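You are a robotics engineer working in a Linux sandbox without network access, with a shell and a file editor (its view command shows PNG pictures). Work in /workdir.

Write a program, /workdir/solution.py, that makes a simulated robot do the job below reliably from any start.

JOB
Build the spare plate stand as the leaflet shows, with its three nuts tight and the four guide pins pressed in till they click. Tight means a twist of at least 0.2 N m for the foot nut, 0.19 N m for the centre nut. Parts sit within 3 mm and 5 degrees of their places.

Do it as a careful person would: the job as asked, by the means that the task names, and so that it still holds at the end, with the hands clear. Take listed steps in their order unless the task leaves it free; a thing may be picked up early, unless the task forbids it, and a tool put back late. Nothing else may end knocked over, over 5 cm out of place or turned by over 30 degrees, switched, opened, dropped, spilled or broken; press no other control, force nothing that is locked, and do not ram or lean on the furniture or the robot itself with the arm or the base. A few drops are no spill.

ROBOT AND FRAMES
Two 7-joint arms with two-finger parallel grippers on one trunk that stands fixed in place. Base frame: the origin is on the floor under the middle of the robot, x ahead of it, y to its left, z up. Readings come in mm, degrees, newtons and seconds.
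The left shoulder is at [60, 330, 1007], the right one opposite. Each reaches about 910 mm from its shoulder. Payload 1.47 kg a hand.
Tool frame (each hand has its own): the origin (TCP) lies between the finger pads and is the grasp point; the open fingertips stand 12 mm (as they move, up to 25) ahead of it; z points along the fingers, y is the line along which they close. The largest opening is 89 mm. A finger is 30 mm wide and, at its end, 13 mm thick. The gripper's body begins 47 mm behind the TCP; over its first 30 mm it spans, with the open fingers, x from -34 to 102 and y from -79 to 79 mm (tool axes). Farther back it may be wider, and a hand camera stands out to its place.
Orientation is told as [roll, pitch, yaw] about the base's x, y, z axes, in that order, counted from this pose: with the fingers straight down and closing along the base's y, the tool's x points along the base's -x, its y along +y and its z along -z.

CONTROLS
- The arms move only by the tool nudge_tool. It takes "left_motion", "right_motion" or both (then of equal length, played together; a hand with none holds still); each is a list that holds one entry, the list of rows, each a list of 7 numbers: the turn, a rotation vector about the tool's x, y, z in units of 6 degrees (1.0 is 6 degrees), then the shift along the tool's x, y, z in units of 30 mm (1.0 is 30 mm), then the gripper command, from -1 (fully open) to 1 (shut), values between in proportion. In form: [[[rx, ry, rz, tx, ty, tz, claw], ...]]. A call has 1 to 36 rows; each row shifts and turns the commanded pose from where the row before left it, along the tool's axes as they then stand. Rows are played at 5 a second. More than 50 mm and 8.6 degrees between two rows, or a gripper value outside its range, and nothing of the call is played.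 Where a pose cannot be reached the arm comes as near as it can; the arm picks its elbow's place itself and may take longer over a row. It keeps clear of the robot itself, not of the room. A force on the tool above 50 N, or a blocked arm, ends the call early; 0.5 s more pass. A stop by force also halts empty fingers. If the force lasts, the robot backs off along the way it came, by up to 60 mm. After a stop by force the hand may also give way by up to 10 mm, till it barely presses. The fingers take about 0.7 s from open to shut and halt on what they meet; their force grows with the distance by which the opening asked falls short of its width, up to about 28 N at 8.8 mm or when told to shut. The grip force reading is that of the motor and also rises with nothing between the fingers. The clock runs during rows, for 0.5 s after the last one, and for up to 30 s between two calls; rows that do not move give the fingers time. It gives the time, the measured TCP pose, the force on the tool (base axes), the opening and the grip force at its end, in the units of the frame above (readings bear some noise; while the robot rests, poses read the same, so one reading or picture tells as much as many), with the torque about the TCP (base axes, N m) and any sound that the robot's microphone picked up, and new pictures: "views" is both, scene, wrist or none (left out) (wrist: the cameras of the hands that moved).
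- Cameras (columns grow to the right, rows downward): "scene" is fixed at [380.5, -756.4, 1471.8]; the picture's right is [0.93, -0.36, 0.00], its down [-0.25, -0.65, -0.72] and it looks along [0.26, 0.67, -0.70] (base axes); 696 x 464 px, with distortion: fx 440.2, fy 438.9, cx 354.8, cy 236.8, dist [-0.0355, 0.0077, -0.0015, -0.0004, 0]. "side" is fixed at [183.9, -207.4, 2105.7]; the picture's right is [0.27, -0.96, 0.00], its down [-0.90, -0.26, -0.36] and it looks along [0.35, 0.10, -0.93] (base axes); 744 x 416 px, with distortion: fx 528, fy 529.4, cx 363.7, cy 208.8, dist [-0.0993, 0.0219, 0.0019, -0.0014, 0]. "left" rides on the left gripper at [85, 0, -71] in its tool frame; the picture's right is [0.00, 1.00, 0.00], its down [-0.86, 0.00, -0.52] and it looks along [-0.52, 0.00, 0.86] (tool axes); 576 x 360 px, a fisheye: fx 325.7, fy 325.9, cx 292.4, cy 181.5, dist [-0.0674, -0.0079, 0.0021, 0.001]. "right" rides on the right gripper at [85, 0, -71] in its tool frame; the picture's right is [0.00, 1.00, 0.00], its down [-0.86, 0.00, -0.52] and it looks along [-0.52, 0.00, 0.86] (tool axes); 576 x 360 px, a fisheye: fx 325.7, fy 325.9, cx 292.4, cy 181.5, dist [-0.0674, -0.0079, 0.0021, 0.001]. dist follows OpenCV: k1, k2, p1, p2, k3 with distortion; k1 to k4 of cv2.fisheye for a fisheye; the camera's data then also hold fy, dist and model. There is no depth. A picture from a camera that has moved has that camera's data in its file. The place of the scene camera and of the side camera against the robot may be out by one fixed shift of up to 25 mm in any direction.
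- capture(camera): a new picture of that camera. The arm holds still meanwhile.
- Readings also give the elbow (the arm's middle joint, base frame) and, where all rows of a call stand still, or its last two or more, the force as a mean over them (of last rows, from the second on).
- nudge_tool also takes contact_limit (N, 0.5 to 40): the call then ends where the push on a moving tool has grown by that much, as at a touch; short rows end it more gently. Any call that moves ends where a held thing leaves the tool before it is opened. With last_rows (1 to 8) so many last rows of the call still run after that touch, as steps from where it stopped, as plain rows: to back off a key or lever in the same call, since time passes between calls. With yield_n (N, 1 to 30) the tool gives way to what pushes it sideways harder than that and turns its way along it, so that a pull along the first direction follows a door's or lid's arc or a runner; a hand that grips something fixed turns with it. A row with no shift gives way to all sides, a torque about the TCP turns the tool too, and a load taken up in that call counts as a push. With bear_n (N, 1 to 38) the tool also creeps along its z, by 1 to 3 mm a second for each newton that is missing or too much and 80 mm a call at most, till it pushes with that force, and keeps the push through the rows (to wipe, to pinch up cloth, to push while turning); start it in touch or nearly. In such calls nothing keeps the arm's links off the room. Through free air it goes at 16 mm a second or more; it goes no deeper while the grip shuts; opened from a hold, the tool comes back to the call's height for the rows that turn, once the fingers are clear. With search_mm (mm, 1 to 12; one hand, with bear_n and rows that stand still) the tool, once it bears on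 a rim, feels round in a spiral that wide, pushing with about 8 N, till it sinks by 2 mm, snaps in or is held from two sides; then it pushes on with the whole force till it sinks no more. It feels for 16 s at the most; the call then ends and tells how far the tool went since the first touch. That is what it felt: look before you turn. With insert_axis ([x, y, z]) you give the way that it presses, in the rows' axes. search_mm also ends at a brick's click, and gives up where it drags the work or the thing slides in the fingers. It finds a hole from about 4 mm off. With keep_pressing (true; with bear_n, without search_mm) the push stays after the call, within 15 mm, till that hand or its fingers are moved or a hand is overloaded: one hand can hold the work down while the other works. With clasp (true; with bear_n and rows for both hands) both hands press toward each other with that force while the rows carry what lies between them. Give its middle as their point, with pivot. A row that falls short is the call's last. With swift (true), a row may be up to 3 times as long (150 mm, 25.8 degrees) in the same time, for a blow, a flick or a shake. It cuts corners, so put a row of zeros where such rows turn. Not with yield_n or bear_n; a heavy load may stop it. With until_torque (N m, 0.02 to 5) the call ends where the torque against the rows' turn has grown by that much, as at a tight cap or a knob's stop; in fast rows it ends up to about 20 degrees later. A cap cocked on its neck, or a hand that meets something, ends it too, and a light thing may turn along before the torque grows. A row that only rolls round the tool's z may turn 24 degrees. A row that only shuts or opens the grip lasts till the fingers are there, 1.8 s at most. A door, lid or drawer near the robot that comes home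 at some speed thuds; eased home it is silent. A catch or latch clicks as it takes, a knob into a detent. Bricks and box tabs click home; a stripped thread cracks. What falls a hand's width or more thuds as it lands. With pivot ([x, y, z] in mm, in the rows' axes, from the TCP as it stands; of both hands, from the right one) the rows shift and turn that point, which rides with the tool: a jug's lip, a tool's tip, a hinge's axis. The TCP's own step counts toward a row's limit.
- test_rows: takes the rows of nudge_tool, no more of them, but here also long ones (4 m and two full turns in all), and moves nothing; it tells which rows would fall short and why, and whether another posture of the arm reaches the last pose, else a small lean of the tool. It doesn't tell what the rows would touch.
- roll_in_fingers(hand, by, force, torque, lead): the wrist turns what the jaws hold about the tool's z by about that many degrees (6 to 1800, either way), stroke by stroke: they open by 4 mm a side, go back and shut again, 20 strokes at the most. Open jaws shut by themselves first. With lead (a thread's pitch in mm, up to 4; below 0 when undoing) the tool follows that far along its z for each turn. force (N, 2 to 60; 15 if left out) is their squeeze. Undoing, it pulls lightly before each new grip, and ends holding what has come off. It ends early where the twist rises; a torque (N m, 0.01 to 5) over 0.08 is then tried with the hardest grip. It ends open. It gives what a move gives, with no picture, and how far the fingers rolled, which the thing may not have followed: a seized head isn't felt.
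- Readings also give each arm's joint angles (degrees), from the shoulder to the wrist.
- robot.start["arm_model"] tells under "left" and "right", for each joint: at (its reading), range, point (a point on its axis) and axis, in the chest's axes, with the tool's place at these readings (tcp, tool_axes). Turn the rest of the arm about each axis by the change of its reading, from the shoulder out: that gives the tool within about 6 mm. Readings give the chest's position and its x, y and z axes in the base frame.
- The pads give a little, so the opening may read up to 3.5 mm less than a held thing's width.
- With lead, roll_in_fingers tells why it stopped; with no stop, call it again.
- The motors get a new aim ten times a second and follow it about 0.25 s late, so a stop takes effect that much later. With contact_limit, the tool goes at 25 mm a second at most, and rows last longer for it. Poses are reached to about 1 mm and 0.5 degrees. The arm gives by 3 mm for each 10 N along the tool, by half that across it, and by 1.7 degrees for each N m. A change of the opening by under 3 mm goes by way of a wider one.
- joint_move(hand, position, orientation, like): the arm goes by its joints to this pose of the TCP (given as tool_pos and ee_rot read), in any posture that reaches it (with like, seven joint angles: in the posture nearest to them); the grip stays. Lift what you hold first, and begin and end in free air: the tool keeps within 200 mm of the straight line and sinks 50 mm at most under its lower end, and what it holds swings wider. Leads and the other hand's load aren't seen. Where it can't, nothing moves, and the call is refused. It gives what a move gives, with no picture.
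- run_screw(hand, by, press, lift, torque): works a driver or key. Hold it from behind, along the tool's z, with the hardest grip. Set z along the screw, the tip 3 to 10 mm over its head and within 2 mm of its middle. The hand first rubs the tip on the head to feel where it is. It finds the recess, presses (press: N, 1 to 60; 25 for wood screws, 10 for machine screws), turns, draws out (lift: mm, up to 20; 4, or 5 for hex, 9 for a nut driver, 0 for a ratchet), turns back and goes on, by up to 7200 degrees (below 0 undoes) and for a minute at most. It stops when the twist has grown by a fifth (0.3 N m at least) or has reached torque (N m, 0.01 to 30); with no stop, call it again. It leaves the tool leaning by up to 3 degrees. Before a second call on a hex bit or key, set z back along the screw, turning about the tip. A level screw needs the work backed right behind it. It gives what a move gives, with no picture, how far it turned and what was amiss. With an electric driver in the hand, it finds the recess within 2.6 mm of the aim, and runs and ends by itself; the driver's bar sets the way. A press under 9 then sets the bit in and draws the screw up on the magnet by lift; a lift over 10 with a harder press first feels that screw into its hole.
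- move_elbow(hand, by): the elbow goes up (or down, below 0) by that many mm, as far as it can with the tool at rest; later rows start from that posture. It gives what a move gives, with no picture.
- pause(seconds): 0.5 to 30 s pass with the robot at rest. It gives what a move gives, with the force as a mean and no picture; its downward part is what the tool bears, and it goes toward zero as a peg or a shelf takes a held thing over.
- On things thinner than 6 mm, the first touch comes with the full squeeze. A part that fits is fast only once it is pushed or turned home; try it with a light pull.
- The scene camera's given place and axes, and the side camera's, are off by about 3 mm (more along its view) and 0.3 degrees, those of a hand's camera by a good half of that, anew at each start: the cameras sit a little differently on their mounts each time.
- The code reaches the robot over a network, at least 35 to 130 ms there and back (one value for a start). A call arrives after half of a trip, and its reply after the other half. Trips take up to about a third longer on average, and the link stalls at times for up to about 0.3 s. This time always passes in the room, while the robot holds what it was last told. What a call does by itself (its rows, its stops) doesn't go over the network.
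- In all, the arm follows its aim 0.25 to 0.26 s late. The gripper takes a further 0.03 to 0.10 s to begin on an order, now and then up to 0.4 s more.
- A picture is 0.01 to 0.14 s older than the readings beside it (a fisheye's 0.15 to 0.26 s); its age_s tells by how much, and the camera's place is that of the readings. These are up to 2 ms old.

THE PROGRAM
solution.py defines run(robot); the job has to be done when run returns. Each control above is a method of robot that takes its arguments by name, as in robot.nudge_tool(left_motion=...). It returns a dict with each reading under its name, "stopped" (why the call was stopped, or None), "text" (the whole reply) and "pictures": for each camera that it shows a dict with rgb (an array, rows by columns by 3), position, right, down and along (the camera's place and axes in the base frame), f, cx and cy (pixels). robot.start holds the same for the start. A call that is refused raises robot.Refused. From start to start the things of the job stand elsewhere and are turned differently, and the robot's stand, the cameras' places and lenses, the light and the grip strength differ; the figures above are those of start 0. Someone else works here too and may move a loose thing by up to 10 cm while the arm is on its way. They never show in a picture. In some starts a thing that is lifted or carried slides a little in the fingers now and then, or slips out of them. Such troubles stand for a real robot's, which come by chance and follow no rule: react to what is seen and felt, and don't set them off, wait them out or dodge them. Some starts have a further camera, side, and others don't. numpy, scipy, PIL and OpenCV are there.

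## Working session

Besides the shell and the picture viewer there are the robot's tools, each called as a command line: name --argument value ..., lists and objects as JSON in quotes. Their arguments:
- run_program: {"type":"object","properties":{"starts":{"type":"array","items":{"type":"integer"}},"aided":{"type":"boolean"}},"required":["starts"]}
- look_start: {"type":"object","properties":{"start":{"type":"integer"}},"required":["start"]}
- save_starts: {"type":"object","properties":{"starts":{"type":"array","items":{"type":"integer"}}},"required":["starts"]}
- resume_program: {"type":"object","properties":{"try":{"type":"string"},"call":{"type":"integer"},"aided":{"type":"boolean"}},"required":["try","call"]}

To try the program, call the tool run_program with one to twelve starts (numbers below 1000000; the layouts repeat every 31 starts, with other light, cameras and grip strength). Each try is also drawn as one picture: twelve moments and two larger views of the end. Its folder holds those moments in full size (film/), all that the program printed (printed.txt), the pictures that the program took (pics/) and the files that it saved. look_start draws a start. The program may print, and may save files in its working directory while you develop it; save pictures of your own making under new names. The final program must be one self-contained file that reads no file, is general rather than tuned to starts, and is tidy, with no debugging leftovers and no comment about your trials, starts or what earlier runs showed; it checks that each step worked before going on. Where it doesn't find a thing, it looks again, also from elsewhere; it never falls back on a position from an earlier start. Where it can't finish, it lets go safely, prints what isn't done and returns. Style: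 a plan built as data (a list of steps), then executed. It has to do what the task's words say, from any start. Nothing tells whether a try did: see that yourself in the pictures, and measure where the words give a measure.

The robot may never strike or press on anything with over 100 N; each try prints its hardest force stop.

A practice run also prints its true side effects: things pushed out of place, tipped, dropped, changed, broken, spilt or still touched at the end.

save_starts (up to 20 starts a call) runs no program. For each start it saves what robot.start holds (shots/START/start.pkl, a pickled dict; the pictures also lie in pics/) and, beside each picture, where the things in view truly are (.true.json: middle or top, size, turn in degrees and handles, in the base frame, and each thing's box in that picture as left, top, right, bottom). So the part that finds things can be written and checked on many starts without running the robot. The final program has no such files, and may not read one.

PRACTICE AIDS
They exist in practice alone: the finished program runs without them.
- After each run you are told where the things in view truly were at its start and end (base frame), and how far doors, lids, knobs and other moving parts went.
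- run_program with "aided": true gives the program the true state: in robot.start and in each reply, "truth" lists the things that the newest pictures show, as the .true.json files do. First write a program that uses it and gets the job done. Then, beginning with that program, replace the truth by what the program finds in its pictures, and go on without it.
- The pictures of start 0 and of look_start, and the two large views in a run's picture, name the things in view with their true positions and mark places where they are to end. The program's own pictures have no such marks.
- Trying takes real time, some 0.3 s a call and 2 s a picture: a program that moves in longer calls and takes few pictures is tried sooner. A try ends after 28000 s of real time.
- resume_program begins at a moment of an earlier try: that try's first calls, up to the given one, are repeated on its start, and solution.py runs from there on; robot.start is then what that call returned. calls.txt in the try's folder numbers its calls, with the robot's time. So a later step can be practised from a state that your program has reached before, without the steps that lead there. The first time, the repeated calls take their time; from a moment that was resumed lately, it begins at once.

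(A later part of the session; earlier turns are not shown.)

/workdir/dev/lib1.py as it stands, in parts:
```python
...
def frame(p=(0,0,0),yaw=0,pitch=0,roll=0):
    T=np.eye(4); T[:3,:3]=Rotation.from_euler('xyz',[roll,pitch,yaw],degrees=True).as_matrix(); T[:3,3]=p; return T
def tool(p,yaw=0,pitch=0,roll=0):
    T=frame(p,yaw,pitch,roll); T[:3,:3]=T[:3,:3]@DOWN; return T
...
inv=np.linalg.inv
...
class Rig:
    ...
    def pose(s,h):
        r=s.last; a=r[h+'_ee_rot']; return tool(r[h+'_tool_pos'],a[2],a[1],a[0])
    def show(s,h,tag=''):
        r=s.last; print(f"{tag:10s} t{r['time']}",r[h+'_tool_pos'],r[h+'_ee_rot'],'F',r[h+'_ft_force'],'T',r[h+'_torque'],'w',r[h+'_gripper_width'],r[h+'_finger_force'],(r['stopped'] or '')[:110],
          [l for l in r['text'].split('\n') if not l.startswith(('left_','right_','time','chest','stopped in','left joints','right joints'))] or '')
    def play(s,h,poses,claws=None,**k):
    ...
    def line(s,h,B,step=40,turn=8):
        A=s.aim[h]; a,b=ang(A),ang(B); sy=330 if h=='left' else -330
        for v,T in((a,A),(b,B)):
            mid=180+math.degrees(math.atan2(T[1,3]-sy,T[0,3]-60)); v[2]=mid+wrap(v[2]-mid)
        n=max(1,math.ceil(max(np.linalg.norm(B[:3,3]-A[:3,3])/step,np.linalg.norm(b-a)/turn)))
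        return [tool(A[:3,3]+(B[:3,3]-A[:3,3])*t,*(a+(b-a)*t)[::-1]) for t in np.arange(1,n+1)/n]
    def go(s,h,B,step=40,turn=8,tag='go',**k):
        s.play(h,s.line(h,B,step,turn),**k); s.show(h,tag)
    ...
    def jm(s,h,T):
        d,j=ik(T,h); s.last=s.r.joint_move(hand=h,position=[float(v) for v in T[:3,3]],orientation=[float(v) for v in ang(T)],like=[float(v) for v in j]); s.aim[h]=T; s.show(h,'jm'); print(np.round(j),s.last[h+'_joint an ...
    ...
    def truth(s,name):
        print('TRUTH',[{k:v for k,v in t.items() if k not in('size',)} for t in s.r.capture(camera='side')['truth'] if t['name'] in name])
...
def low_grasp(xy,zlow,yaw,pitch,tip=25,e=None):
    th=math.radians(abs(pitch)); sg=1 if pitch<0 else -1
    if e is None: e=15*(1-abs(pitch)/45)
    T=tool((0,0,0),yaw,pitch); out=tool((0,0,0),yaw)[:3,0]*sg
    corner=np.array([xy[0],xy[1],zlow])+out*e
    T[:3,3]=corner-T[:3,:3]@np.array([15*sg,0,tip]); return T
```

resume_program --try "007_start6" --call 64 --aided true

```text
start 6: the program ran to its end; ended at 230 s after 62 calls; force stops 0; side effects: ps knob is still touched; picture: runs/008_start6/film.png
truly, at the start (base frame, mm): stand column middle [692.0, 344.0, 808.0], turned 79.0 degrees; stand slide middle [519.0, 277.0, 785.0], turned 91.0 degrees; nest carrier middle [520.0, -156.0, 760.0], turned -97.0 degrees; nest rail middle [465.0, 447.0, 748.0], turned 54.0 degrees; nest rail middle [600.0, 303.0, 748.0], turned 87.0 degrees; foot nut middle [645.0, 144.0, 748.0], turned -22.0 degrees; foot nut middle [431.0, 4.0, 748.0], turned 135.0 degrees; centre nut middle [728.0, 59.0, 746.0], turned -70.0 degrees; guide pin middle [609.0, -412.0, 759.0], turned -20.0 degrees; guide pin middle [624.0, -211.0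, 759.0], turned 63.0 degrees; guide pin middle [553.0, -403.0, 759.0], turned 138.0 degrees; guide pin middle [435.0, -268.0, 759.0], turned -24.0 degrees; wooden rest middle [520.0, -156.0, 746.0], turned -97.0 degrees; stand base middle [530.0, 75.0, 757.0], turned -90.0 degrees; parts holder middle [530.0, -330.0, 748.0], turned -90.0 degrees; leaflet middle [784.0, -215.0, 873.0], turned -90.0 degrees
truly, at the end (base frame, mm): stand column middle [530.0, 76.0, 821.0], turned 89.0 degrees; stand slide middle [519.0, 277.0, 785.0], turned 91.0 degrees; nest carrier middle [520.0, -156.0, 760.0], turned -97.0 degrees; nest rail middle [465.0, 447.0, 748.0], turned 54.0 degrees; nest rail middle [600.0, 303.0, 748.0], turned 87.0 degrees; foot nut middle [645.0, 144.0, 748.0], turned -22.0 degrees; foot nut middle [529.0, -3.0, 767.0], turned 166.0 degrees; centre nut middle [728.0, 59.0, 746.0], turned -70.0 degrees; guide pin middle [609.0, -412.0, 759.0], turned -20.0 degrees; guide pin middle [624.0, -211.0, 759.0], turned 63.0 degrees; guide pin middle [553.0, -403.0, 759.0], turned 138.0 degrees; guide pin middle [435.0, -268.0, 759.0], turned -24.0 degrees; stand base middle [530.0, 75.0, 757.0], turned -90.0 degrees; wooden rest middle [520.0, -156.0, 746.0], turned -97.0 degrees; leaflet middle [784.0, -215.0, 873.0], turned -90.0 degrees; parts holder middle [530.0, -330.0, 748.0], turned -90.0 degrees
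, 794.5] [-0.3, -25.0, 130.7] F [-0.1, -0.7, -0.1] T [-0.01, -0.02, -0.01] w 37.6 0.1  
{'name': 'foot nut', 'centre': [530.0, -3.0, 768.0], 'size': [28.0, 28.0, 16.0], 'yaw': -45.0, 'tilt': 0, 'foot_top_z': [760.0, 776.0]}
real 132.6953990459442
turn18     t195.6 [525.2, -8.6, 795.2] [-0.1, -25.0, 50.5] F [-3.9, 1.9, 2.4] T [-0.04, 0.04, 0.06] w 28.0 28.2  
back       t198.3 [531.0, -10.1, 794.9] [-0.2, -25.0, 130.6] F [0.2, 0.4, 0.1] T [0.01, -0.02, 0.01] w 37.6 0.1  
turn19     t201.3 [525.5, -7.9, 795.2] [-0.1, -25.3, 50.7] F [-0.3, 3.7, -0.5] T [-0.02, -0.04, 0.01] w 26.6 27.8  
back       t203.7 [530.8, -11.3, 794.1] [-0.2, -24.9, 130.2] F [-0.7, -0.2, 0.0] T [0.0, 0.02, -0.01] w 38.2 0.1  
turn20     t206.7 [524.5, -9.1, 794.8] [-0.2, -25.1, 50.5] F [-3.5, 3.8, 0.2] T [0.04, 0.03, 0.08] w 27.8 28.2  
back       t209.4 [530.5, -11.9, 794.4] [-0.2, -24.7, 130.6] F [-0.3, -0.9, 0.2] T [0.03, -0.02, -0.02] w 37.7 0.0  
{'name': 'foot nut', 'centre': [530.0, -3.0, 768.0], 'size': [28.0, 28.0, 16.0], 'yaw': 75.0, 'tilt': 0, 'foot_top_z': [760.0, 776.0]}
real 160.5018208026886
turn21     t212.6 [524.6, -8.9, 795.4] [0.0, -25.2, 50.5] F [-4.0, 5.5, 0.1] T [0.03, 0.0, 0.05] w 27.8 27.5  
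back       t215.3 [531.2, -11.4, 794.8] [-0.2, -24.9, 130.4] F [-0.1, -0.1, -0.4] T [0.0, 0.0, 0.02] w 38.0 0.1  
turn22     t218.5 [524.5, -8.9, 795.5] [-0.1, -25.2, 50.7] F [-3.1, 4.7, -0.1] T [-0.04, -0.08, 0.06] w 27.2 27.6  
back       t221.3 [530.6, -11.5, 795.4] [-0.1, -24.8, 130.4] F [-0.1, 0.6, 0.1] T [0.01, 0.0, 0.0] w 38.1 0.1  
turn23     t224.4 [524.5, -9.4, 796.6] [0.1, -25.4, 50.8] F [-4.0, 3.5, 4.6] T [0.12, 0.12, 0.1] w 27.6 27.8  
back       t226.6 [530.1, -11.0, 794.9] [0.0, -25.0, 130.4] F [0.0, -0.4, -1.2] T [0.05, -0.01, 0.0] w 38.6 0.1  
{'name': 'foot nut', 'centre': [529.0, -3.0, 767.0], 'size': [28.0, 28.0, 16.0], 'yaw': -165.0, 'tilt': 0, 'foot_top_z': [759.0, 775.0]}
real 194.0946867465973
turn24     t229.1 [529.3, -11.7, 796.3] [-0.3, -25.2, 91.2] F [-0.9, -1.2, 1.1] T [0.07, 0.11, -0.09] w 27.2 28.2 stopped in row 8 (right hand): the torque grew by the amount asked; the commanded pose is now the measured one 
TRUTH [{'name': 'foot nut', 'centre': [645.0, 144.0, 748.0], 'yaw': -22.0, 'tilt': 0, 'foot_top_z': [740.0, 756.0]}, {'name': 'foot nut', 'centre': [529.0, -3.0, 767.0], 'yaw': 165.0, 'tilt': 0, 'foot_top_z': [759.0, 775.0]}]
pause      t230.2 [529.3, -11.7, 796.3] [-0.3, -25.2, 91.4] F [-0.1, -0.6, -1.0] T [0.0, 0.08, -0.16] w 27.2 27.6
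```

```bash
cd /workdir/runs/008*; cut -c1-250 printed.txt | head -60
```

```text
grip       t97.1 [533.1, -6.6, 790.8] [0.0, -25.0, 124.9] F [-0.3, 0.6, 0.0] T [0.02, -0.02, -0.02] w 38.4 0.1  
settle     t98.8 [532.3, -5.5, 795.4] [0.0, -25.0, 130.1] F [-0.2, 0.1, -0.6] T [-0.01, -0.02, 0.0] w 38.4 0.0  
turn0      t101.8 [527.8, -5.6, 795.4] [0.3, -24.9, 50.0] F [-2.7, 0.7, 1.1] T [-0.06, 0.0, -0.03] w 27.6 28.1  
back       t103.7 [533.1, -5.1, 796.8] [-0.1, -24.9, 130.2] F [-0.1, -0.8, -0.1] T [-0.03, -0.01, -0.02] w 38.6 0.0  
turn1      t106.7 [527.7, -5.3, 796.5] [0.0, -24.8, 49.9] F [-1.2, 1.4, 0.0] T [-0.01, 0.01, 0.01] w 27.6 28.4  
back       t108.4 [532.3, -4.9, 795.6] [-0.3, -25.0, 130.4] F [-0.1, 1.0, -1.0] T [-0.05, 0.01, 0.0] w 37.7 0.1  
turn2      t111.4 [527.7, -5.7, 795.1] [0.0, -25.1, 50.1] F [-0.4, -0.1, 0.1] T [0.02, 0.02, -0.01] w 27.8 27.6  
back       t113.1 [532.4, -5.3, 795.6] [0.0, -24.9, 130.3] F [-0.6, 0.6, -0.4] T [-0.02, 0.0, 0.01] w 38.0 0.1  
{'name': 'foot nut', 'centre': [530.0, -3.0, 772.0], 'size': [28.0, 28.0, 16.0], 'yaw': 80.0, 'tilt': 0, 'foot_top_z': [764.0, 780.0]}
real 21.15952181816101
turn3      t116.4 [527.5, -5.8, 794.7] [0.2, -24.9, 50.2] F [-0.9, -0.6, -0.1] T [0.02, 0.0, 0.01] w 27.8 27.8  
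back       t118.2 [532.1, -6.0, 795.9] [-0.1, -24.9, 130.0] F [-0.7, -0.8, 0.5] T [-0.01, -0.03, 0.02] w 37.4 0.0  
turn4      t121.3 [527.1, -6.2, 795.7] [-0.1, -25.1, 49.8] F [0.7, 3.1, 0.8] T [-0.11, -0.13, 0.07] w 27.2 27.8  
back       t123.1 [532.4, -7.2, 794.9] [-0.2, -25.1, 130.2] F [-0.1, 0.1, -0.5] T [-0.01, 0.01, 0.02] w 37.9 0.0  
turn5      t126.2 [527.2, -6.2, 795.1] [-0.2, -25.0, 50.4] F [-1.1, 0.3, 0.1] T [0.08, 0.06, 0.05] w 27.9 27.7  
back       t128.0 [531.4, -7.1, 795.8] [-0.2, -24.9, 130.1] F [-0.4, 0.0, 0.1] T [-0.01, 0.01, 0.02] w 38.3 0.1  
{'name': 'foot nut', 'centre': [530.0, -3.0, 771.0], 'size': [28.0, 28.0, 16.0], 'yaw': -161.0, 'tilt': 0, 'foot_top_z': [763.0, 779.0]}
real 39.75752258300781
turn6      t131.1 [526.7, -6.6, 796.0] [-0.2, -25.0, 50.4] F [-2.0, 0.1, 2.3] T [-0.03, 0.0, 0.0] w 27.7 27.8  
back       t133.2 [531.6, -6.8, 795.7] [-0.2, -24.8, 130.4] F [0.1, 0.0, 0.2] T [-0.01, 0.0, 0.05] w 37.5 0.0  
turn7      t136.2 [526.7, -6.1, 795.5] [-0.2, -25.2, 50.1] F [-1.0, 3.8, -0.1] T [0.07, 0.03, 0.03] w 27.1 28.4  
back       t138.1 [532.3, -8.0, 795.6] [-0.2, -25.0, 130.2] F [0.5, 0.3, 0.1] T [-0.01, 0.0, -0.01] w 38.2 0.0  
turn8      t141.3 [526.6, -7.0, 795.5] [-0.1, -24.9, 50.2] F [-2.7, 1.1, 0.9] T [-0.08, -0.06, 0.04] w 27.7 27.6  
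back       t143.0 [531.5, -6.2, 795.9] [-0.2, -25.0, 130.3] F [-0.3, 1.2, -0.6] T [-0.05, -0.01, 0.0] w 37.9 0.0  
{'name': 'foot nut', 'centre': [530.0, -3.0, 770.0], 'size': [28.0, 28.0, 16.0], 'yaw': -42.0, 'tilt': 0, 'foot_top_z': [762.0, 778.0]}
real 57.938414096832275
turn9      t146.1 [527.0, -6.5, 795.5] [-0.1, -25.4, 50.1] F [0.2, 3.4, 2.3] T [0.01, 0.01, 0.03] w 27.5 27.7  
back       t148.2 [531.2, -8.4, 795.6] [0.0, -25.0, 130.1] F [0.3, 0.0, 0.0] T [0.0, 0.02, -0.02] w 37.5 0.1  
turn10     t151.2 [526.5, -6.7, 795.8] [-0.2, -25.0, 50.5] F [-2.4, 3.1, 2.4] T [0.03, -0.05, 0.02] w 27.1 27.6  
back       t153.8 [530.5, -7.8, 795.0] [-0.3, -25.0, 130.2] F [0.1, 0.8, -1.1] T [0.0, 0.02, -0.02] w 38.5 0.1  
turn11     t156.8 [526.6, -6.9, 795.4] [-0.2, -25.2, 50.5] F [-3.2, 2.5, 2.9] T [-0.03, -0.02, 0.05] w 28.1 27.3  
back       t159.3 [531.5, -9.5, 795.1] [-0.4, -25.1, 130.5] F [-0.6, -0.6, -0.1] T [-0.03, -0.02, -0.02] w 38.1 0.0  
{'name': 'foot nut', 'centre': [530.0, -3.0, 770.0], 'size': [28.0, 28.0, 16.0], 'yaw': 77.0, 'tilt': 0, 'foot_top_z': [762.0, 778.0]}
real 80.37857103347778
turn12     t162.4 [525.5, -7.7, 795.1] [-0.2, -24.9, 50.6] F [-3.1, 0.9, -0.5] T [-0.03, 0.08, 0.04] w 27.6 28.0  
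back       t164.2 [530.9, -8.4, 794.9] [-0.3, -25.0, 130.4] F [0.2, -0.7, -0.6] T [-0.06, 0.0, -0.01] w 37.5 0.0  
turn13     t167.1 [525.8, -7.4, 796.1] [-0.2, -25.3, 50.5] F [-2.3, 3.0, 1.4] T [0.07, 0.01, -0.03] w 27.1 28.4  
back       t169.8 [531.5, -9.2, 795.0] [0.0, -24.9, 130.4] F [0.8, -0.6, 0.0] T [-0.01, 0.02, -0.02] w 38.4 0.0  
turn14     t172.8 [525.9, -7.8, 795.7] [-0.2, -25.2, 50.4] F [-2.5, 5.2, 0.7] T [-0.06, -0.06, 0.02] w 28.2 27.5  
back       t175.4 [531.5, -9.3, 795.7] [-0.1, -24.8, 130.3] F [0.0, -0.2, -0.3] T [0.01, -0.02, -0.06] w 38.2 0.2  
{'name': 'foot nut', 'centre': [530.0, -3.0, 769.0], 'size': [28.0, 28.0, 16.0], 'yaw': -164.0, 'tilt': 0, 'foot_top_z': [761.0, 777.0]}
real 100.86067724227905
turn15     t178.6 [525.5, -8.1, 795.7] [-0.1, -25.2, 50.2] F [-1.8, 3.1, -0.3] T [-0.03, -0.02, 0.08] w 27.5 28.6  
back       t181.2 [530.7, -9.7, 795.1] [-0.2, -24.9, 130.4] F [-0.8, -0.1, 0.5] T [-0.05, -0.01, 0.01] w 37.4 0.1  
turn16     t184.3 [525.1, -8.4, 795.4] [-0.3, -25.1, 50.5] F [-3.7, 3.5, 0.2] T [0.01, -0.02, 0.06] w 26.9 27.9  
back       t186.9 [530.9, -10.5, 794.5] [-0.3, -25.0, 130.6] F [0.3, -0.3, 0.0] T [-0.02, -0.02, -0.01] w 38.6 0.1  
turn17     t189.9 [525.4, -8.1, 795.4] [-0.3, -25.2, 50.7] F [-4.1, 2.5, 3.0] T [0.0, -0.02, 0.05] w 28.0 27.7  
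back       t192.5 [530.6, -10.0, 794.5] [-0.3, -25.0, 130.7] F [-0.1, -0.7, -0.1] T [-0.01, -0.02, -0.01] w 37.6 0.1  
{'name': 'foot nut', 'centre': [530.0, -3.0, 768.0], 'size': [28.0, 28.0, 16.0], 'yaw': -45.0, 'tilt': 0, 'foot_top_z': [760.0, 776.0]}
real 132.6953990459442
turn18     t195.6 [525.2, -8.6, 795.2] [-0.1, -25.0, 50.5] F [-3.9, 1.9, 2.4] T [-0.04, 0.04, 0.06] w 28.0 28.2  
back       t198.3 [531.0, -10.1, 794.9] [-0.2, -25.0, 130.6] F [0.2, 0.4, 0.1] T [0.01, -0.02, 0.01] w 37.6 0.1  
turn19     t201.3 [525.5, -7.9, 795.2] [-0.1, -25.3, 50.7] F [-0.3, 3.7, -0.5] T [-0.02, -0.04, 0.01] w 26.6 27.8  
back       t203.7 [530.8, -11.3, 794.1] [-0.2, -24.9, 130.2] F [-0.7, -0.2, 0.0] T [0.0, 0.02, -0.01] w 38.2 0.1  
turn20     t206.7 [524.5, -9.1, 794.8] [-0.2, -25.1, 50.5] F [-3.5, 3.8, 0.2] T [0.04, 0.03, 0.08] w 27.8 28.2  
back       t209.4 [530.5, -11.9, 794.4] [-0.2, -24.7, 130.6] F [-0.3, -0.9, 0.2] T [0.03, -0.02, -0.02] w 37.7 0.0  
{'name': 'foot nut', 'centre': [530.0, -3.0, 768.0], 'size': [28.0, 28.0, 16.0], 'yaw': 75.0, 'tilt': 0, 'foot_top_z': [760.0, 776.0]}
real 160.5018208026886
turn21     t212.6 [524.6, -8.9, 795.4] [0.0, -25.2, 50.5] F [-4.0, 5.5, 0.1] T [0.03, 0.0, 0.05] w 27.8 27.5  
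back       t215.3 [531.2, -11.4, 794.8] [-0.2, -24.9, 130.4] F [-0.1, -0.1, -0.4] T [0.0, 0.0, 0.02] w 38.0 0.1  
```

```bash
cd /workdir; cat > dev/e5.py <<'E'
def about(T,c,deg):
    A=frame(c); return A@frame(yaw=deg)@inv(A)@T
def run(robot):
    g=Rig(robot); h='right'
    g.jm(h,tool((520,-300,1000),180))
    def n(rows,tag,**k):
        g.last=robot.nudge_tool(right_motion=[rows],**k); g.show(h,tag)
    n([[0,0,0,0.004,0.0014,0,-1]]*36,'4.3,1.5')
    n([[0,0,0.004,0,0,0.002,-1]]*36,'.86deg, z2.2')
    n([[0,0,0,0.0104,0.016,0,-1]]*36,'11.2,17.3')
    g.jm(h,tool((520,-300,1000),180))
    c=(520,-300,1000); P=lambda a,z=1000: about(low_grasp(c,z,180,-25),c,a)
    g.go(h,P(40))
    for k in range(2):
        g.play(h,([P(40-8*i) for i in range(1,11)]+[P(-40+10*i*0.8) for i in range(1,11)])); g.show(h,'plain')
    for k in range(2):
        g.play(h,([P(40-20*i) for i in range(1,5)]+[P(-40)]+[P(-40+20*i) for i in range(1,5)]+[P(40)])*3,swift=True); g.show(h,'swift')
    for k in range(4):
        g.play(h,[P(40-8*i) for i in range(1,11)]); g.play(h,[P(-40+20*i) for i in range(1,5)],swift=True); g.show(h,'mixed')
E
cat dev/lib1.py dev/e5.py > solution.py
```

```text
(no output)
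```

run_program --starts '[6]' --aided true

```text
start 6: the program ran to its end; ended at 68 s after 18 calls; force stops 0; side effects: none; picture: runs/009_start6/film.png
truly, at the start (base frame, mm): stand column middle [692.0, 344.0, 808.0], turned 79.0 degrees; stand slide middle [519.0, 277.0, 785.0], turned 91.0 degrees; nest carrier middle [520.0, -156.0, 760.0], turned -97.0 degrees; nest rail middle [465.0, 447.0, 748.0], turned 54.0 degrees; nest rail middle [600.0, 303.0, 748.0], turned 87.0 degrees; foot nut middle [645.0, 144.0, 748.0], turned -22.0 degrees; foot nut middle [431.0, 4.0, 748.0], turned 135.0 degrees; centre nut middle [728.0, 59.0, 746.0], turned -70.0 degrees; guide pin middle [609.0, -412.0, 759.0], turned -20.0 degrees; guide pin middle [624.0, -211.0, 759.0], turned 63.0 degrees; guide pin middle [553.0, -403.0, 759.0], turned 138.0 degrees; guide pin middle [435.0, -268.0, 759.0], turned -24.0 degrees; wooden rest middle [520.0, -156.0, 746.0], turned -97.0 degrees; stand base middle [530.0, 75.0, 757.0], turned -90.0 degrees; parts holder middle [530.0, -330.0, 748.0], turned -90.0 degrees; leaflet middle [784.0, -215.0, 873.0], turned -90.0 degrees
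truly, at the end (base frame, mm): stand column middle [692.0, 344.0, 808.0], turned 79.0 degrees; stand slide middle [519.0, 277.0, 785.0], turned 91.0 degrees; nest carrier middle [520.0, -156.0, 760.0], turned -97.0 degrees; nest rail middle [465.0, 447.0, 748.0], turned 54.0 degrees; nest rail middle [600.0, 303.0, 748.0], turned 87.0 degrees; foot nut middle [645.0, 144.0, 748.0], turned -22.0 degrees; foot nut middle [431.0, 4.0, 748.0], turned 135.0 degrees; centre nut middle [728.0, 59.0, 746.0], turned -70.0 degrees; guide pin middle [609.0, -412.0, 759.0], turned -20.0 degrees; guide pin middle [624.0, -211.0, 759.0], turned 63.0 degrees; guide pin middle [553.0, -403.0, 759.0], turned 138.0 degrees; guide pin middle [435.0, -268.0, 759.0], turned -24.0 degrees; parts holder middle [530.0, -330.0, 748.0], turned -90.0 degrees; wooden rest middle [520.0, -156.0, 746.0], turned -97.0 degrees; leaflet middle [784.0, -215.0, 873.0], turned -90.0 degrees; stand base middle [530.0, 75.0, 757.0], turned -90.0 degrees
jm         t3.7 [519.7, -300.1, 1000.0] [0.1, 0.0, 179.9] F [0.7, 0.7, -0.4] T [0.01, 0.0, -0.01] w 88.7 0.1  
[  4.  -3.   0. 115.   0.  68.   4.] [11.6, -2.8, -7.7, 114.6, -0.5, 68.2, 4.2]
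4.3,1.5    t11.5 [524.2, -299.5, 999.9] [0.1, 0.0, 180.0] F [-0.2, 0.3, -0.5] T [-0.02, 0.04, 0.02] w 88.7 0.0  
.86deg, z2.2 t19.3 [523.8, -300.4, 996.3] [0.1, 0.0, 179.5] F [0.6, 0.2, -0.3] T [0.02, -0.02, -0.02] w 88.7 0.0  
11.2,17.3  t27.0 [533.9, -318.7, 996.5] [0.1, 0.0, 179.5] F [-0.2, -0.5, -0.2] T [-0.02, 0.0, 0.01] w 88.7 0.0  
jm         t28.0 [519.9, -300.0, 999.6] [0.1, 0.0, 179.9] F [-0.5, 0.0, -0.4] T [-0.01, 0.0, -0.03] w 88.7 0.0  
[  4.  -3.   0. 115.   0.  68.   4.] [11.5, -2.8, -7.5, 114.6, -0.5, 68.1, 4.2]
go         t29.7 [523.3, -298.5, 1028.7] [-0.3, -25.0, -139.9] F [1.3, -0.4, 0.2] T [-0.02, 0.08, 0.0] w 88.7 0.1  
plain      t34.3 [523.7, -297.2, 1028.1] [-0.2, -25.2, -139.6] F [-0.8, 0.0, -0.9] T [-0.01, -0.02, 0.03] w 88.7 0.0  
plain      t38.9 [523.5, -297.3, 1029.6] [-0.2, -25.0, -140.1] F [0.1, 0.1, 0.0] T [0.0, -0.01, -0.01] w 88.7 0.0  
swift      t45.5 [523.1, -298.2, 1028.2] [-0.1, -25.1, -139.9] F [-0.9, -0.9, 0.2] T [0.0, 0.01, 0.02] w 88.7 0.1  
swift      t52.0 [523.3, -297.9, 1029.5] [0.0, -24.9, -140.0] F [0.0, 0.0, 0.8] T [0.01, -0.03, -0.03] w 88.7 0.1  
mixed      t56.2 [523.3, -298.0, 1028.9] [0.2, -25.0, -140.1] F [0.3, 0.9, -0.5] T [0.0, 0.0, -0.02] w 88.7 0.1  
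mixed      t60.1 [524.3, -298.1, 1028.7] [-0.2, -24.8, -139.9] F [-0.3, -1.2, 0.3] T [-0.01, 0.02, 0.02] w 88.7 0.1  
mixed      t64.0 [524.1, -298.7, 1027.5] [-0.4, -25.0, -139.7] F [0.6, -0.7, -0.8] T [0.01, 0.0, 0.02] w 88.7 0.1  
mixed      t68.1 [524.8, -297.1, 1029.0] [0.0, -25.2, -139.7] F [-0.3, 0.1, 0.4] T [0.02, -0.02, 0.01] w 88.7 0.1
```

```bash
cd /workdir/runs/009*; cut -c1-150 printed.txt | head -8
```

```text
jm         t3.7 [519.7, -300.1, 1000.0] [0.1, 0.0, 179.9] F [0.7, 0.7, -0.4] T [0.01, 0.0, -0.01] w 88.7 0.1  
[  4.  -3.   0. 115.   0.  68.   4.] [11.6, -2.8, -7.7, 114.6, -0.5, 68.2, 4.2]
4.3,1.5    t11.5 [524.2, -299.5, 999.9] [0.1, 0.0, 180.0] F [-0.2, 0.3, -0.5] T [-0.02, 0.04, 0.02] w 88.7 0.0  
.86deg, z2.2 t19.3 [523.8, -300.4, 996.3] [0.1, 0.0, 179.5] F [0.6, 0.2, -0.3] T [0.02, -0.02, -0.02] w 88.7 0.0  
11.2,17.3  t27.0 [533.9, -318.7, 996.5] [0.1, 0.0, 179.5] F [-0.2, -0.5, -0.2] T [-0.02, 0.0, 0.01] w 88.7 0.0  
jm         t28.0 [519.9, -300.0, 999.6] [0.1, 0.0, 179.9] F [-0.5, 0.0, -0.4] T [-0.01, 0.0, -0.03] w 88.7 0.0  
[  4.  -3.   0. 115.   0.  68.   4.] [11.5, -2.8, -7.5, 114.6, -0.5, 68.1, 4.2]
go         t29.7 [523.3, -298.5, 1028.7] [-0.3, -25.0, -139.9] F [1.3, -0.4, 0.2] T [-0.02, 0.08, 0.0] w 88.7 0.1  
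```

```bash
cd /workdir; cat > dev/e6.py <<'E'
CAM=np.array([85,0,-71.])
def campose(p,yaw,pitch):
    T=tool((0,0,0),yaw,pitch); T[:3,3]=np.array(p,float)-T[:3,:3]@CAM; return T
def aimed(t,dist,yaw,pitch):
    T=tool((0,0,0),yaw,pitch); T[:3,3]=np.array(t,float)-T[:3,:3]@(CAM+dist*np.array([-0.42,0,0.907])); return T
def run(robot):
    t0=time.time()
    g=Rig(robot); out=[]; truth={}
    def tr(r):
        for t in r.get('truth',[]): truth[(t['name'],tuple(t['centre']))]=t
    tr(robot.start)
    B=np.array([t['centre'] for t in truth.values() if t['name']=='stand base'][0])
    def shot(h,T,tag):
        if T is not None: 
            ps=g.line(h,T,48,8.4); g.play(h,ps+[T]*2)
        r=robot.capture(camera=h); tr(r); out.append((tag,h,r['pictures'][h],g.pose(h),g.last[h+'_gripper_width']))
    for h,s in(('left',1),('right',-1)):
        g.jm(h,campose((620,330*s,1280),180,31)); g.play(h,[g.aim[h]]); shot(h,None,'high')
    for h,vs in (('left',[(60,340),(170,220),(150,20),(20,130)]),('right',[(20,-450),(0,-280),(110,-130)])):
        for dx,dy in vs: shot(h,campose((B[0]+dx,B[1]+dy,1140),180,31),'low')
        s=1 if h=='left' else -1
        for yaw in (180,180+90*s,180-90*s):
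            shot(h,aimed((B[0],B[1]+30*s,753),300,yaw,15),'cal')
        if h=='left': g.go(h,tool((400,450,1080),180),48)
    pickle.dump((out,list(truth.values())),open('data.pkl','wb'))
    print('real',time.time()-t0,time.time())
E
cat dev/lib1.py dev/e6.py > solution.py
```

```text
(no output)
```

run_program --starts '[0,4,11,28]' --aided true

```text
start 0: the program ran to its end; ended at 46 s after 33 calls; force stops 0; side effects: none; picture: runs/010_start0/film.png
truly, at the start (base frame, mm): stand column middle [800.0, 82.0, 808.0], turned 49.0 degrees; stand slide middle [525.0, 131.0, 785.0], turned 162.0 degrees; nest carrier middle [543.0, -315.0, 757.0], turned 159.0 degrees; nest rail middle [693.0, 254.0, 748.0], turned -101.0 degrees; nest rail middle [555.0, 331.0, 748.0], turned -107.0 degrees; foot nut middle [770.0, -44.0, 748.0], turned 28.0 degrees; foot nut middle [615.0, 274.0, 748.0], turned 13.0 degrees; centre nut middle [650.0, 119.0, 746.0], turned -31.0 degrees; guide pin middle [682.0, -343.0, 759.0], turned -19.0 degrees; guide pin middle [701.0, -195.0, 759.0], turned 42.0 degrees; guide pin middle [500.0, -470.0, 759.0], turned -7.0 degrees; guide pin middle [664.0, -381.0, 759.0], turned 179.0 degrees; stand base middle [580.0, -75.0, 757.0], turned -90.0 degrees; wooden rest middle [572.0, -294.0, 746.0], turned -114.0 degrees
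truly, at the end (base frame, mm): stand column middle [800.0, 82.0, 808.0], turned 49.0 degrees; stand slide middle [525.0, 131.0, 785.0], turned 162.0 degrees; nest carrier middle [543.0, -315.0, 757.0], turned 159.0 degrees; nest rail middle [693.0, 254.0, 748.0], turned -101.0 degrees; nest rail middle [555.0, 331.0, 748.0], turned -107.0 degrees; foot nut middle [770.0, -44.0, 748.0], turned 28.0 degrees; foot nut middle [615.0, 274.0, 748.0], turned 13.0 degrees; centre nut middle [650.0, 119.0, 746.0], turned -31.0 degrees; guide pin middle [682.0, -343.0, 759.0], turned -19.0 degrees; guide pin middle [701.0, -195.0, 759.0], turned 42.0 degrees; guide pin middle [500.0, -470.0, 759.0], turned -7.0 degrees; guide pin middle [664.0, -381.0, 759.0], turned 179.0 degrees; stand base middle [580.0, -75.0, 757.0], turned -90.0 degrees; wooden rest middle [572.0, -294.0, 746.0], turned -114.0 degrees; tin lid middle [480.0, 538.0, 757.0], turned -90.0 degrees; leaflet middle [834.0, -365.0, 873.0], turned -90.0 degrees
jm         t3.9 [583.3, 330.3, 1175.4] [-0.1, 31.0, 179.8] F [-0.2, 0.4, -1.0] T [0.0, 0.01, 0.0] w 88.9 0.0  
[  0. -13.   0. 109.   0.  53.  -0.] [1.8, -13.5, -1.5, 109.2, -0.6, 53.3, 0.2]
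jm         t8.1 [583.7, -330.2, 1175.4] [-0.2, 31.0, 179.8] F [-1.0, 0.0, -0.3] T [0.02, 0.0, 0.0] w 88.5 0.1  
[ -0. -13.   0. 109.  -0.  53.   0.] [-0.4, -13.5, 0.3, 109.1, 0.3, 53.3, 0.0]
go         t29.5 [400.7, 450.7, 1079.9] [0.0, 0.0, -179.9] F [0.2, 0.6, 0.0] T [0.03, -0.06, 0.01] w 88.9 0.0  
real 56.97592496871948 1797838983.6211038

start 4: the program ran to its end; ended at 47 s after 33 calls; force stops 0; side effects: none; picture: runs/010_start4/film.png
truly, at the start (base frame, mm): stand column middle [746.0, 236.0, 808.0], turned -88.0 degrees; stand slide middle [917.0, 188.0, 785.0], turned 44.0 degrees; nest carrier middle [660.0, -248.0, 757.0], turned 146.0 degrees; nest rail middle [533.0, 251.0, 748.0], turned 103.0 degrees; nest rail middle [629.0, 227.0, 748.0], turned -145.0 degrees; foot nut middle [574.0, 148.0, 748.0], turned -177.0 degrees; foot nut middle [856.0, 20.0, 748.0], turned 143.0 degrees; centre nut middle [744.0, -440.0, 746.0], turned 120.0 degrees; guide pin middle [716.0, -515.0, 759.0], turned 43.0 degrees; guide pin middle [533.0, -136.0, 759.0], turned 54.0 degrees; guide pin middle [548.0, -413.0, 759.0], turned -16.0 degrees; guide pin middle [623.0, -527.0, 759.0], turned -151.0 degrees; stand base middle [630.0, -25.0, 757.0], turned -90.0 degrees; wooden rest middle [605.0, -251.0, 746.0], turned -105.0 degrees; tin lid middle [530.0, 588.0, 757.0], turned -90.0 degrees
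truly, at the end (base frame, mm): stand column middle [746.0, 236.0, 808.0], turned -88.0 degrees; stand slide middle [917.0, 188.0, 785.0], turned 44.0 degrees; nest carrier middle [660.0, -248.0, 757.0], turned 146.0 degrees; nest rail middle [533.0, 251.0, 748.0], turned 103.0 degrees; nest rail middle [629.0, 227.0, 748.0], turned -145.0 degrees; foot nut middle [574.0, 148.0, 748.0], turned -177.0 degrees; foot nut middle [856.0, 20.0, 748.0], turned 143.0 degrees; centre nut middle [744.0, -440.0, 746.0], turned 120.0 degrees; guide pin middle [716.0, -515.0, 759.0], turned 43.0 degrees; guide pin middle [533.0, -136.0, 759.0], turned 54.0 degrees; guide pin middle [548.0, -413.0, 759.0], turned -16.0 degrees; guide pin middle [623.0, -527.0, 759.0], turned -151.0 degrees; stand base middle [630.0, -25.0, 757.0], turned -90.0 degrees; wooden rest middle [605.0, -251.0, 746.0], turned -105.0 degrees; tin lid middle [530.0, 588.0, 757.0], turned -90.0 degrees; leaflet middle [884.0, -315.0, 873.0], turned -90.0 degrees
jm         t4.0 [583.6, 330.1, 1175.4] [-0.1, 30.9, 179.9] F [0.5, -0.2, 0.1] T [0.0, 0.02, -0.01] w 88.7 0.0  
[  0. -13.   0. 109.   0.  53.  -0.] [0.7, -13.4, -0.6, 109.0, -0.3, 53.5, 0.2]
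jm         t8.5 [583.9, -330.0, 1175.7] [-0.2, 31.1, 179.8] F [0.0, -0.3, -0.2] T [-0.02, -0.01, -0.01] w 88.8 0.2  
[ -0. -13.   0. 109.  -0.  53.   0.] [0.2, -13.5, -0.2, 109.1, 0.0, 53.2, 0.1]
go         t30.5 [422.7, 463.3, 1079.4] [0.4, -0.1, 177.5] F [-0.4, 0.1, 0.3] T [0.02, 0.01, 0.0] w 88.7 0.0  
real 58.66104555130005 1797838985.2365258

start 11: the program ran to its end; ended at 47 s after 33 calls; force stops 0; side effects: none; picture: runs/010_start11/film.png
truly, at the start (base frame, mm): stand column middle [683.0, 257.0, 808.0], turned -88.0 degrees; stand slide middle [619.0, 70.0, 785.0], turned -138.0 degrees; nest carrier middle [516.0, -220.0, 756.0], turned -4.0 degrees; nest rail middle [432.0, 333.0, 748.0], turned -60.0 degrees; nest rail middle [550.0, 318.0, 748.0], turned 159.0 degrees; foot nut middle [762.0, -1.0, 748.0], turned -162.0 degrees; foot nut middle [526.0, 249.0, 748.0], turned 165.0 degrees; centre nut middle [440.0, 232.0, 746.0], turned 48.0 degrees; guide pin middle [527.0, -498.0, 759.0], turned 42.0 degrees; guide pin middle [571.0, -62.0, 759.0], turned -157.0 degrees; guide pin middle [383.0, -342.0, 759.0], turned 49.0 degrees; guide pin middle [393.0, -399.0, 759.0], turned -58.0 degrees; tin lid middle [380.0, 638.0, 757.0], turned -90.0 degrees; stand base middle [480.0, 25.0, 757.0], turned -90.0 degrees; wooden rest middle [493.0, -225.0, 746.0], turned -75.0 degrees; steriliser tin middle [380.0, 852.0, 758.0], turned -90.0 degrees
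truly, at the end (base frame, mm): stand column middle [683.0, 257.0, 808.0], turned -88.0 degrees; stand slide middle [619.0, 70.0, 785.0], turned -138.0 degrees; nest carrier middle [516.0, -220.0, 756.0], turned -4.0 degrees; nest rail middle [432.0, 333.0, 748.0], turned -60.0 degrees; nest rail middle [550.0, 318.0, 748.0], turned 159.0 degrees; foot nut middle [762.0, -1.0, 748.0], turned -162.0 degrees; foot nut middle [526.0, 249.0, 748.0], turned 165.0 degrees; centre nut middle [440.0, 232.0, 746.0], turned 48.0 degrees; guide pin middle [527.0, -498.0, 759.0], turned 42.0 degrees; guide pin middle [571.0, -62.0, 759.0], turned -157.0 degrees; guide pin middle [383.0, -342.0, 759.0], turned 49.0 degrees; guide pin middle [393.0, -399.0, 759.0], turned -58.0 degrees; stand base middle [480.0, 25.0, 757.0], turned -90.0 degrees; wooden rest middle [493.0, -225.0, 746.0], turned -75.0 degrees; leaflet middle [734.0, -265.0, 873.0], turned -90.0 degrees; tin lid middle [380.0, 638.0, 757.0], turned -90.0 degrees
jm         t3.3 [583.6, 329.1, 1176.0] [0.0, 31.0, -179.9] F [1.2, -0.6, 0.7] T [0.0, 0.0, 0.01] w 88.7 0.1  
[  0. -13.   0. 109.   0.  53.  -0.] [2.2, -13.4, -1.8, 108.9, -0.8, 53.5, 0.8]
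jm         t7.8 [583.5, -330.2, 1175.0] [-0.2, 31.1, -180.0] F [-0.5, -0.2, 0.5] T [-0.01, -0.02, -0.01] w 88.6 0.0  
[ -0. -13.   0. 109.  -0.  53.   0.] [0.0, -13.6, -0.1, 109.3, 0.3, 53.1, -0.3]
go         t29.8 [399.1, 452.2, 1079.1] [0.3, -0.1, -179.7] F [0.2, -0.6, -0.9] T [0.01, 0.05, 0.02] w 88.7 0.1  
real 57.32806921005249 1797838983.9189587

start 28: the program ran to its end; ended at 48 s after 33 calls; force stops 0; side effects: none; picture: runs/010_start28/film.png
truly, at the start (base frame, mm): stand column middle [660.0, 285.0, 808.0], turned -86.0 degrees; stand slide middle [479.0, 254.0, 785.0], turned -101.0 degrees; nest carrier middle [587.0, -181.0, 748.0], turned -89.0 degrees; nest rail middle [559.0, 438.0, 748.0], turned 180.0 degrees; nest rail middle [785.0, 269.0, 748.0], turned 105.0 degrees; foot nut middle [562.0, 287.0, 748.0], turned -129.0 degrees; foot nut middle [681.0, 63.0, 748.0], turned -93.0 degrees; centre nut middle [589.0, 183.0, 746.0], turned -121.0 degrees; guide pin middle [443.0, -306.0, 759.0], turned 69.0 degrees; guide pin middle [547.0, -480.0, 759.0], turned -51.0 degrees; guide pin middle [619.0, -325.0, 759.0], turned -100.0 degrees; guide pin middle [532.0, -306.0, 759.0], turned -95.0 degrees; wooden rest middle [520.0, -215.0, 746.0], turned -90.0 degrees; stand base middle [530.0, 25.0, 757.0], turned -90.0 degrees; parts holder middle [530.0, -380.0, 748.0], turned -90.0 degrees; leaflet middle [773.0, -268.0, 873.0], turned -91.0 degrees
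truly, at the end (base frame, mm): stand column middle [660.0, 285.0, 808.0], turned -86.0 degrees; stand slide middle [479.0, 254.0, 785.0], turned -101.0 degrees; nest carrier middle [587.0, -181.0, 748.0], turned -89.0 degrees; nest rail middle [559.0, 438.0, 748.0], turned 180.0 degrees; nest rail middle [785.0, 269.0, 748.0], turned 105.0 degrees; foot nut middle [562.0, 287.0, 748.0], turned -129.0 degrees; foot nut middle [681.0, 63.0, 748.0], turned -93.0 degrees; centre nut middle [589.0, 183.0, 746.0], turned -121.0 degrees; guide pin middle [443.0, -306.0, 759.0], turned 69.0 degrees; guide pin middle [547.0, -480.0, 759.0], turned -51.0 degrees; guide pin middle [619.0, -325.0, 759.0], turned -100.0 degrees; guide pin middle [532.0, -306.0, 759.0], turned -95.0 degrees; stand base middle [530.0, 25.0, 757.0], turned -90.0 degrees; wooden rest middle [520.0, -215.0, 746.0], turned -90.0 degrees; leaflet middle [773.0, -268.0, 873.0], turned -91.0 degrees; tin lid middle [430.0, 638.0, 757.0], turned -90.0 degrees
jm         t3.6 [583.9, 330.0, 1175.0] [0.0, 31.1, -179.9] F [-0.5, -0.1, 0.0] T [-0.01, 0.03, 0.03] w 88.8 0.1  
[  0. -13.   0. 109.   0.  53.  -0.] [1.9, -13.5, -1.6, 109.3, -0.7, 53.1, 0.6]
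jm         t8.2 [584.0, -330.5, 1175.4] [-0.1, 30.9, 179.8] F [-0.2, 0.2, -0.2] T [0.0, 0.01, 0.01] w 88.8 0.2  
[ -0. -13.   0. 109.  -0.  53.   0.] [1.6, -13.3, -1.5, 108.8, -0.5, 53.6, 0.4]
go         t31.2 [399.1, 449.4, 1081.4] [0.2, 0.2, -180.0] F [-0.4, -0.5, 0.1] T [0.03, -0.04, 0.01] w 88.8 0.3  
real 59.729626417160034 1797838986.307938
```

```bash
cd /workdir/runs/; tail -qn1 01[0-3]*/printed.txt
```

```text
real 56.97592496871948 1797838983.6211038
real 57.32806921005249 1797838983.9189587
real 59.729626417160034 1797838986.307938
real 58.66104555130005 1797838985.2365258
```

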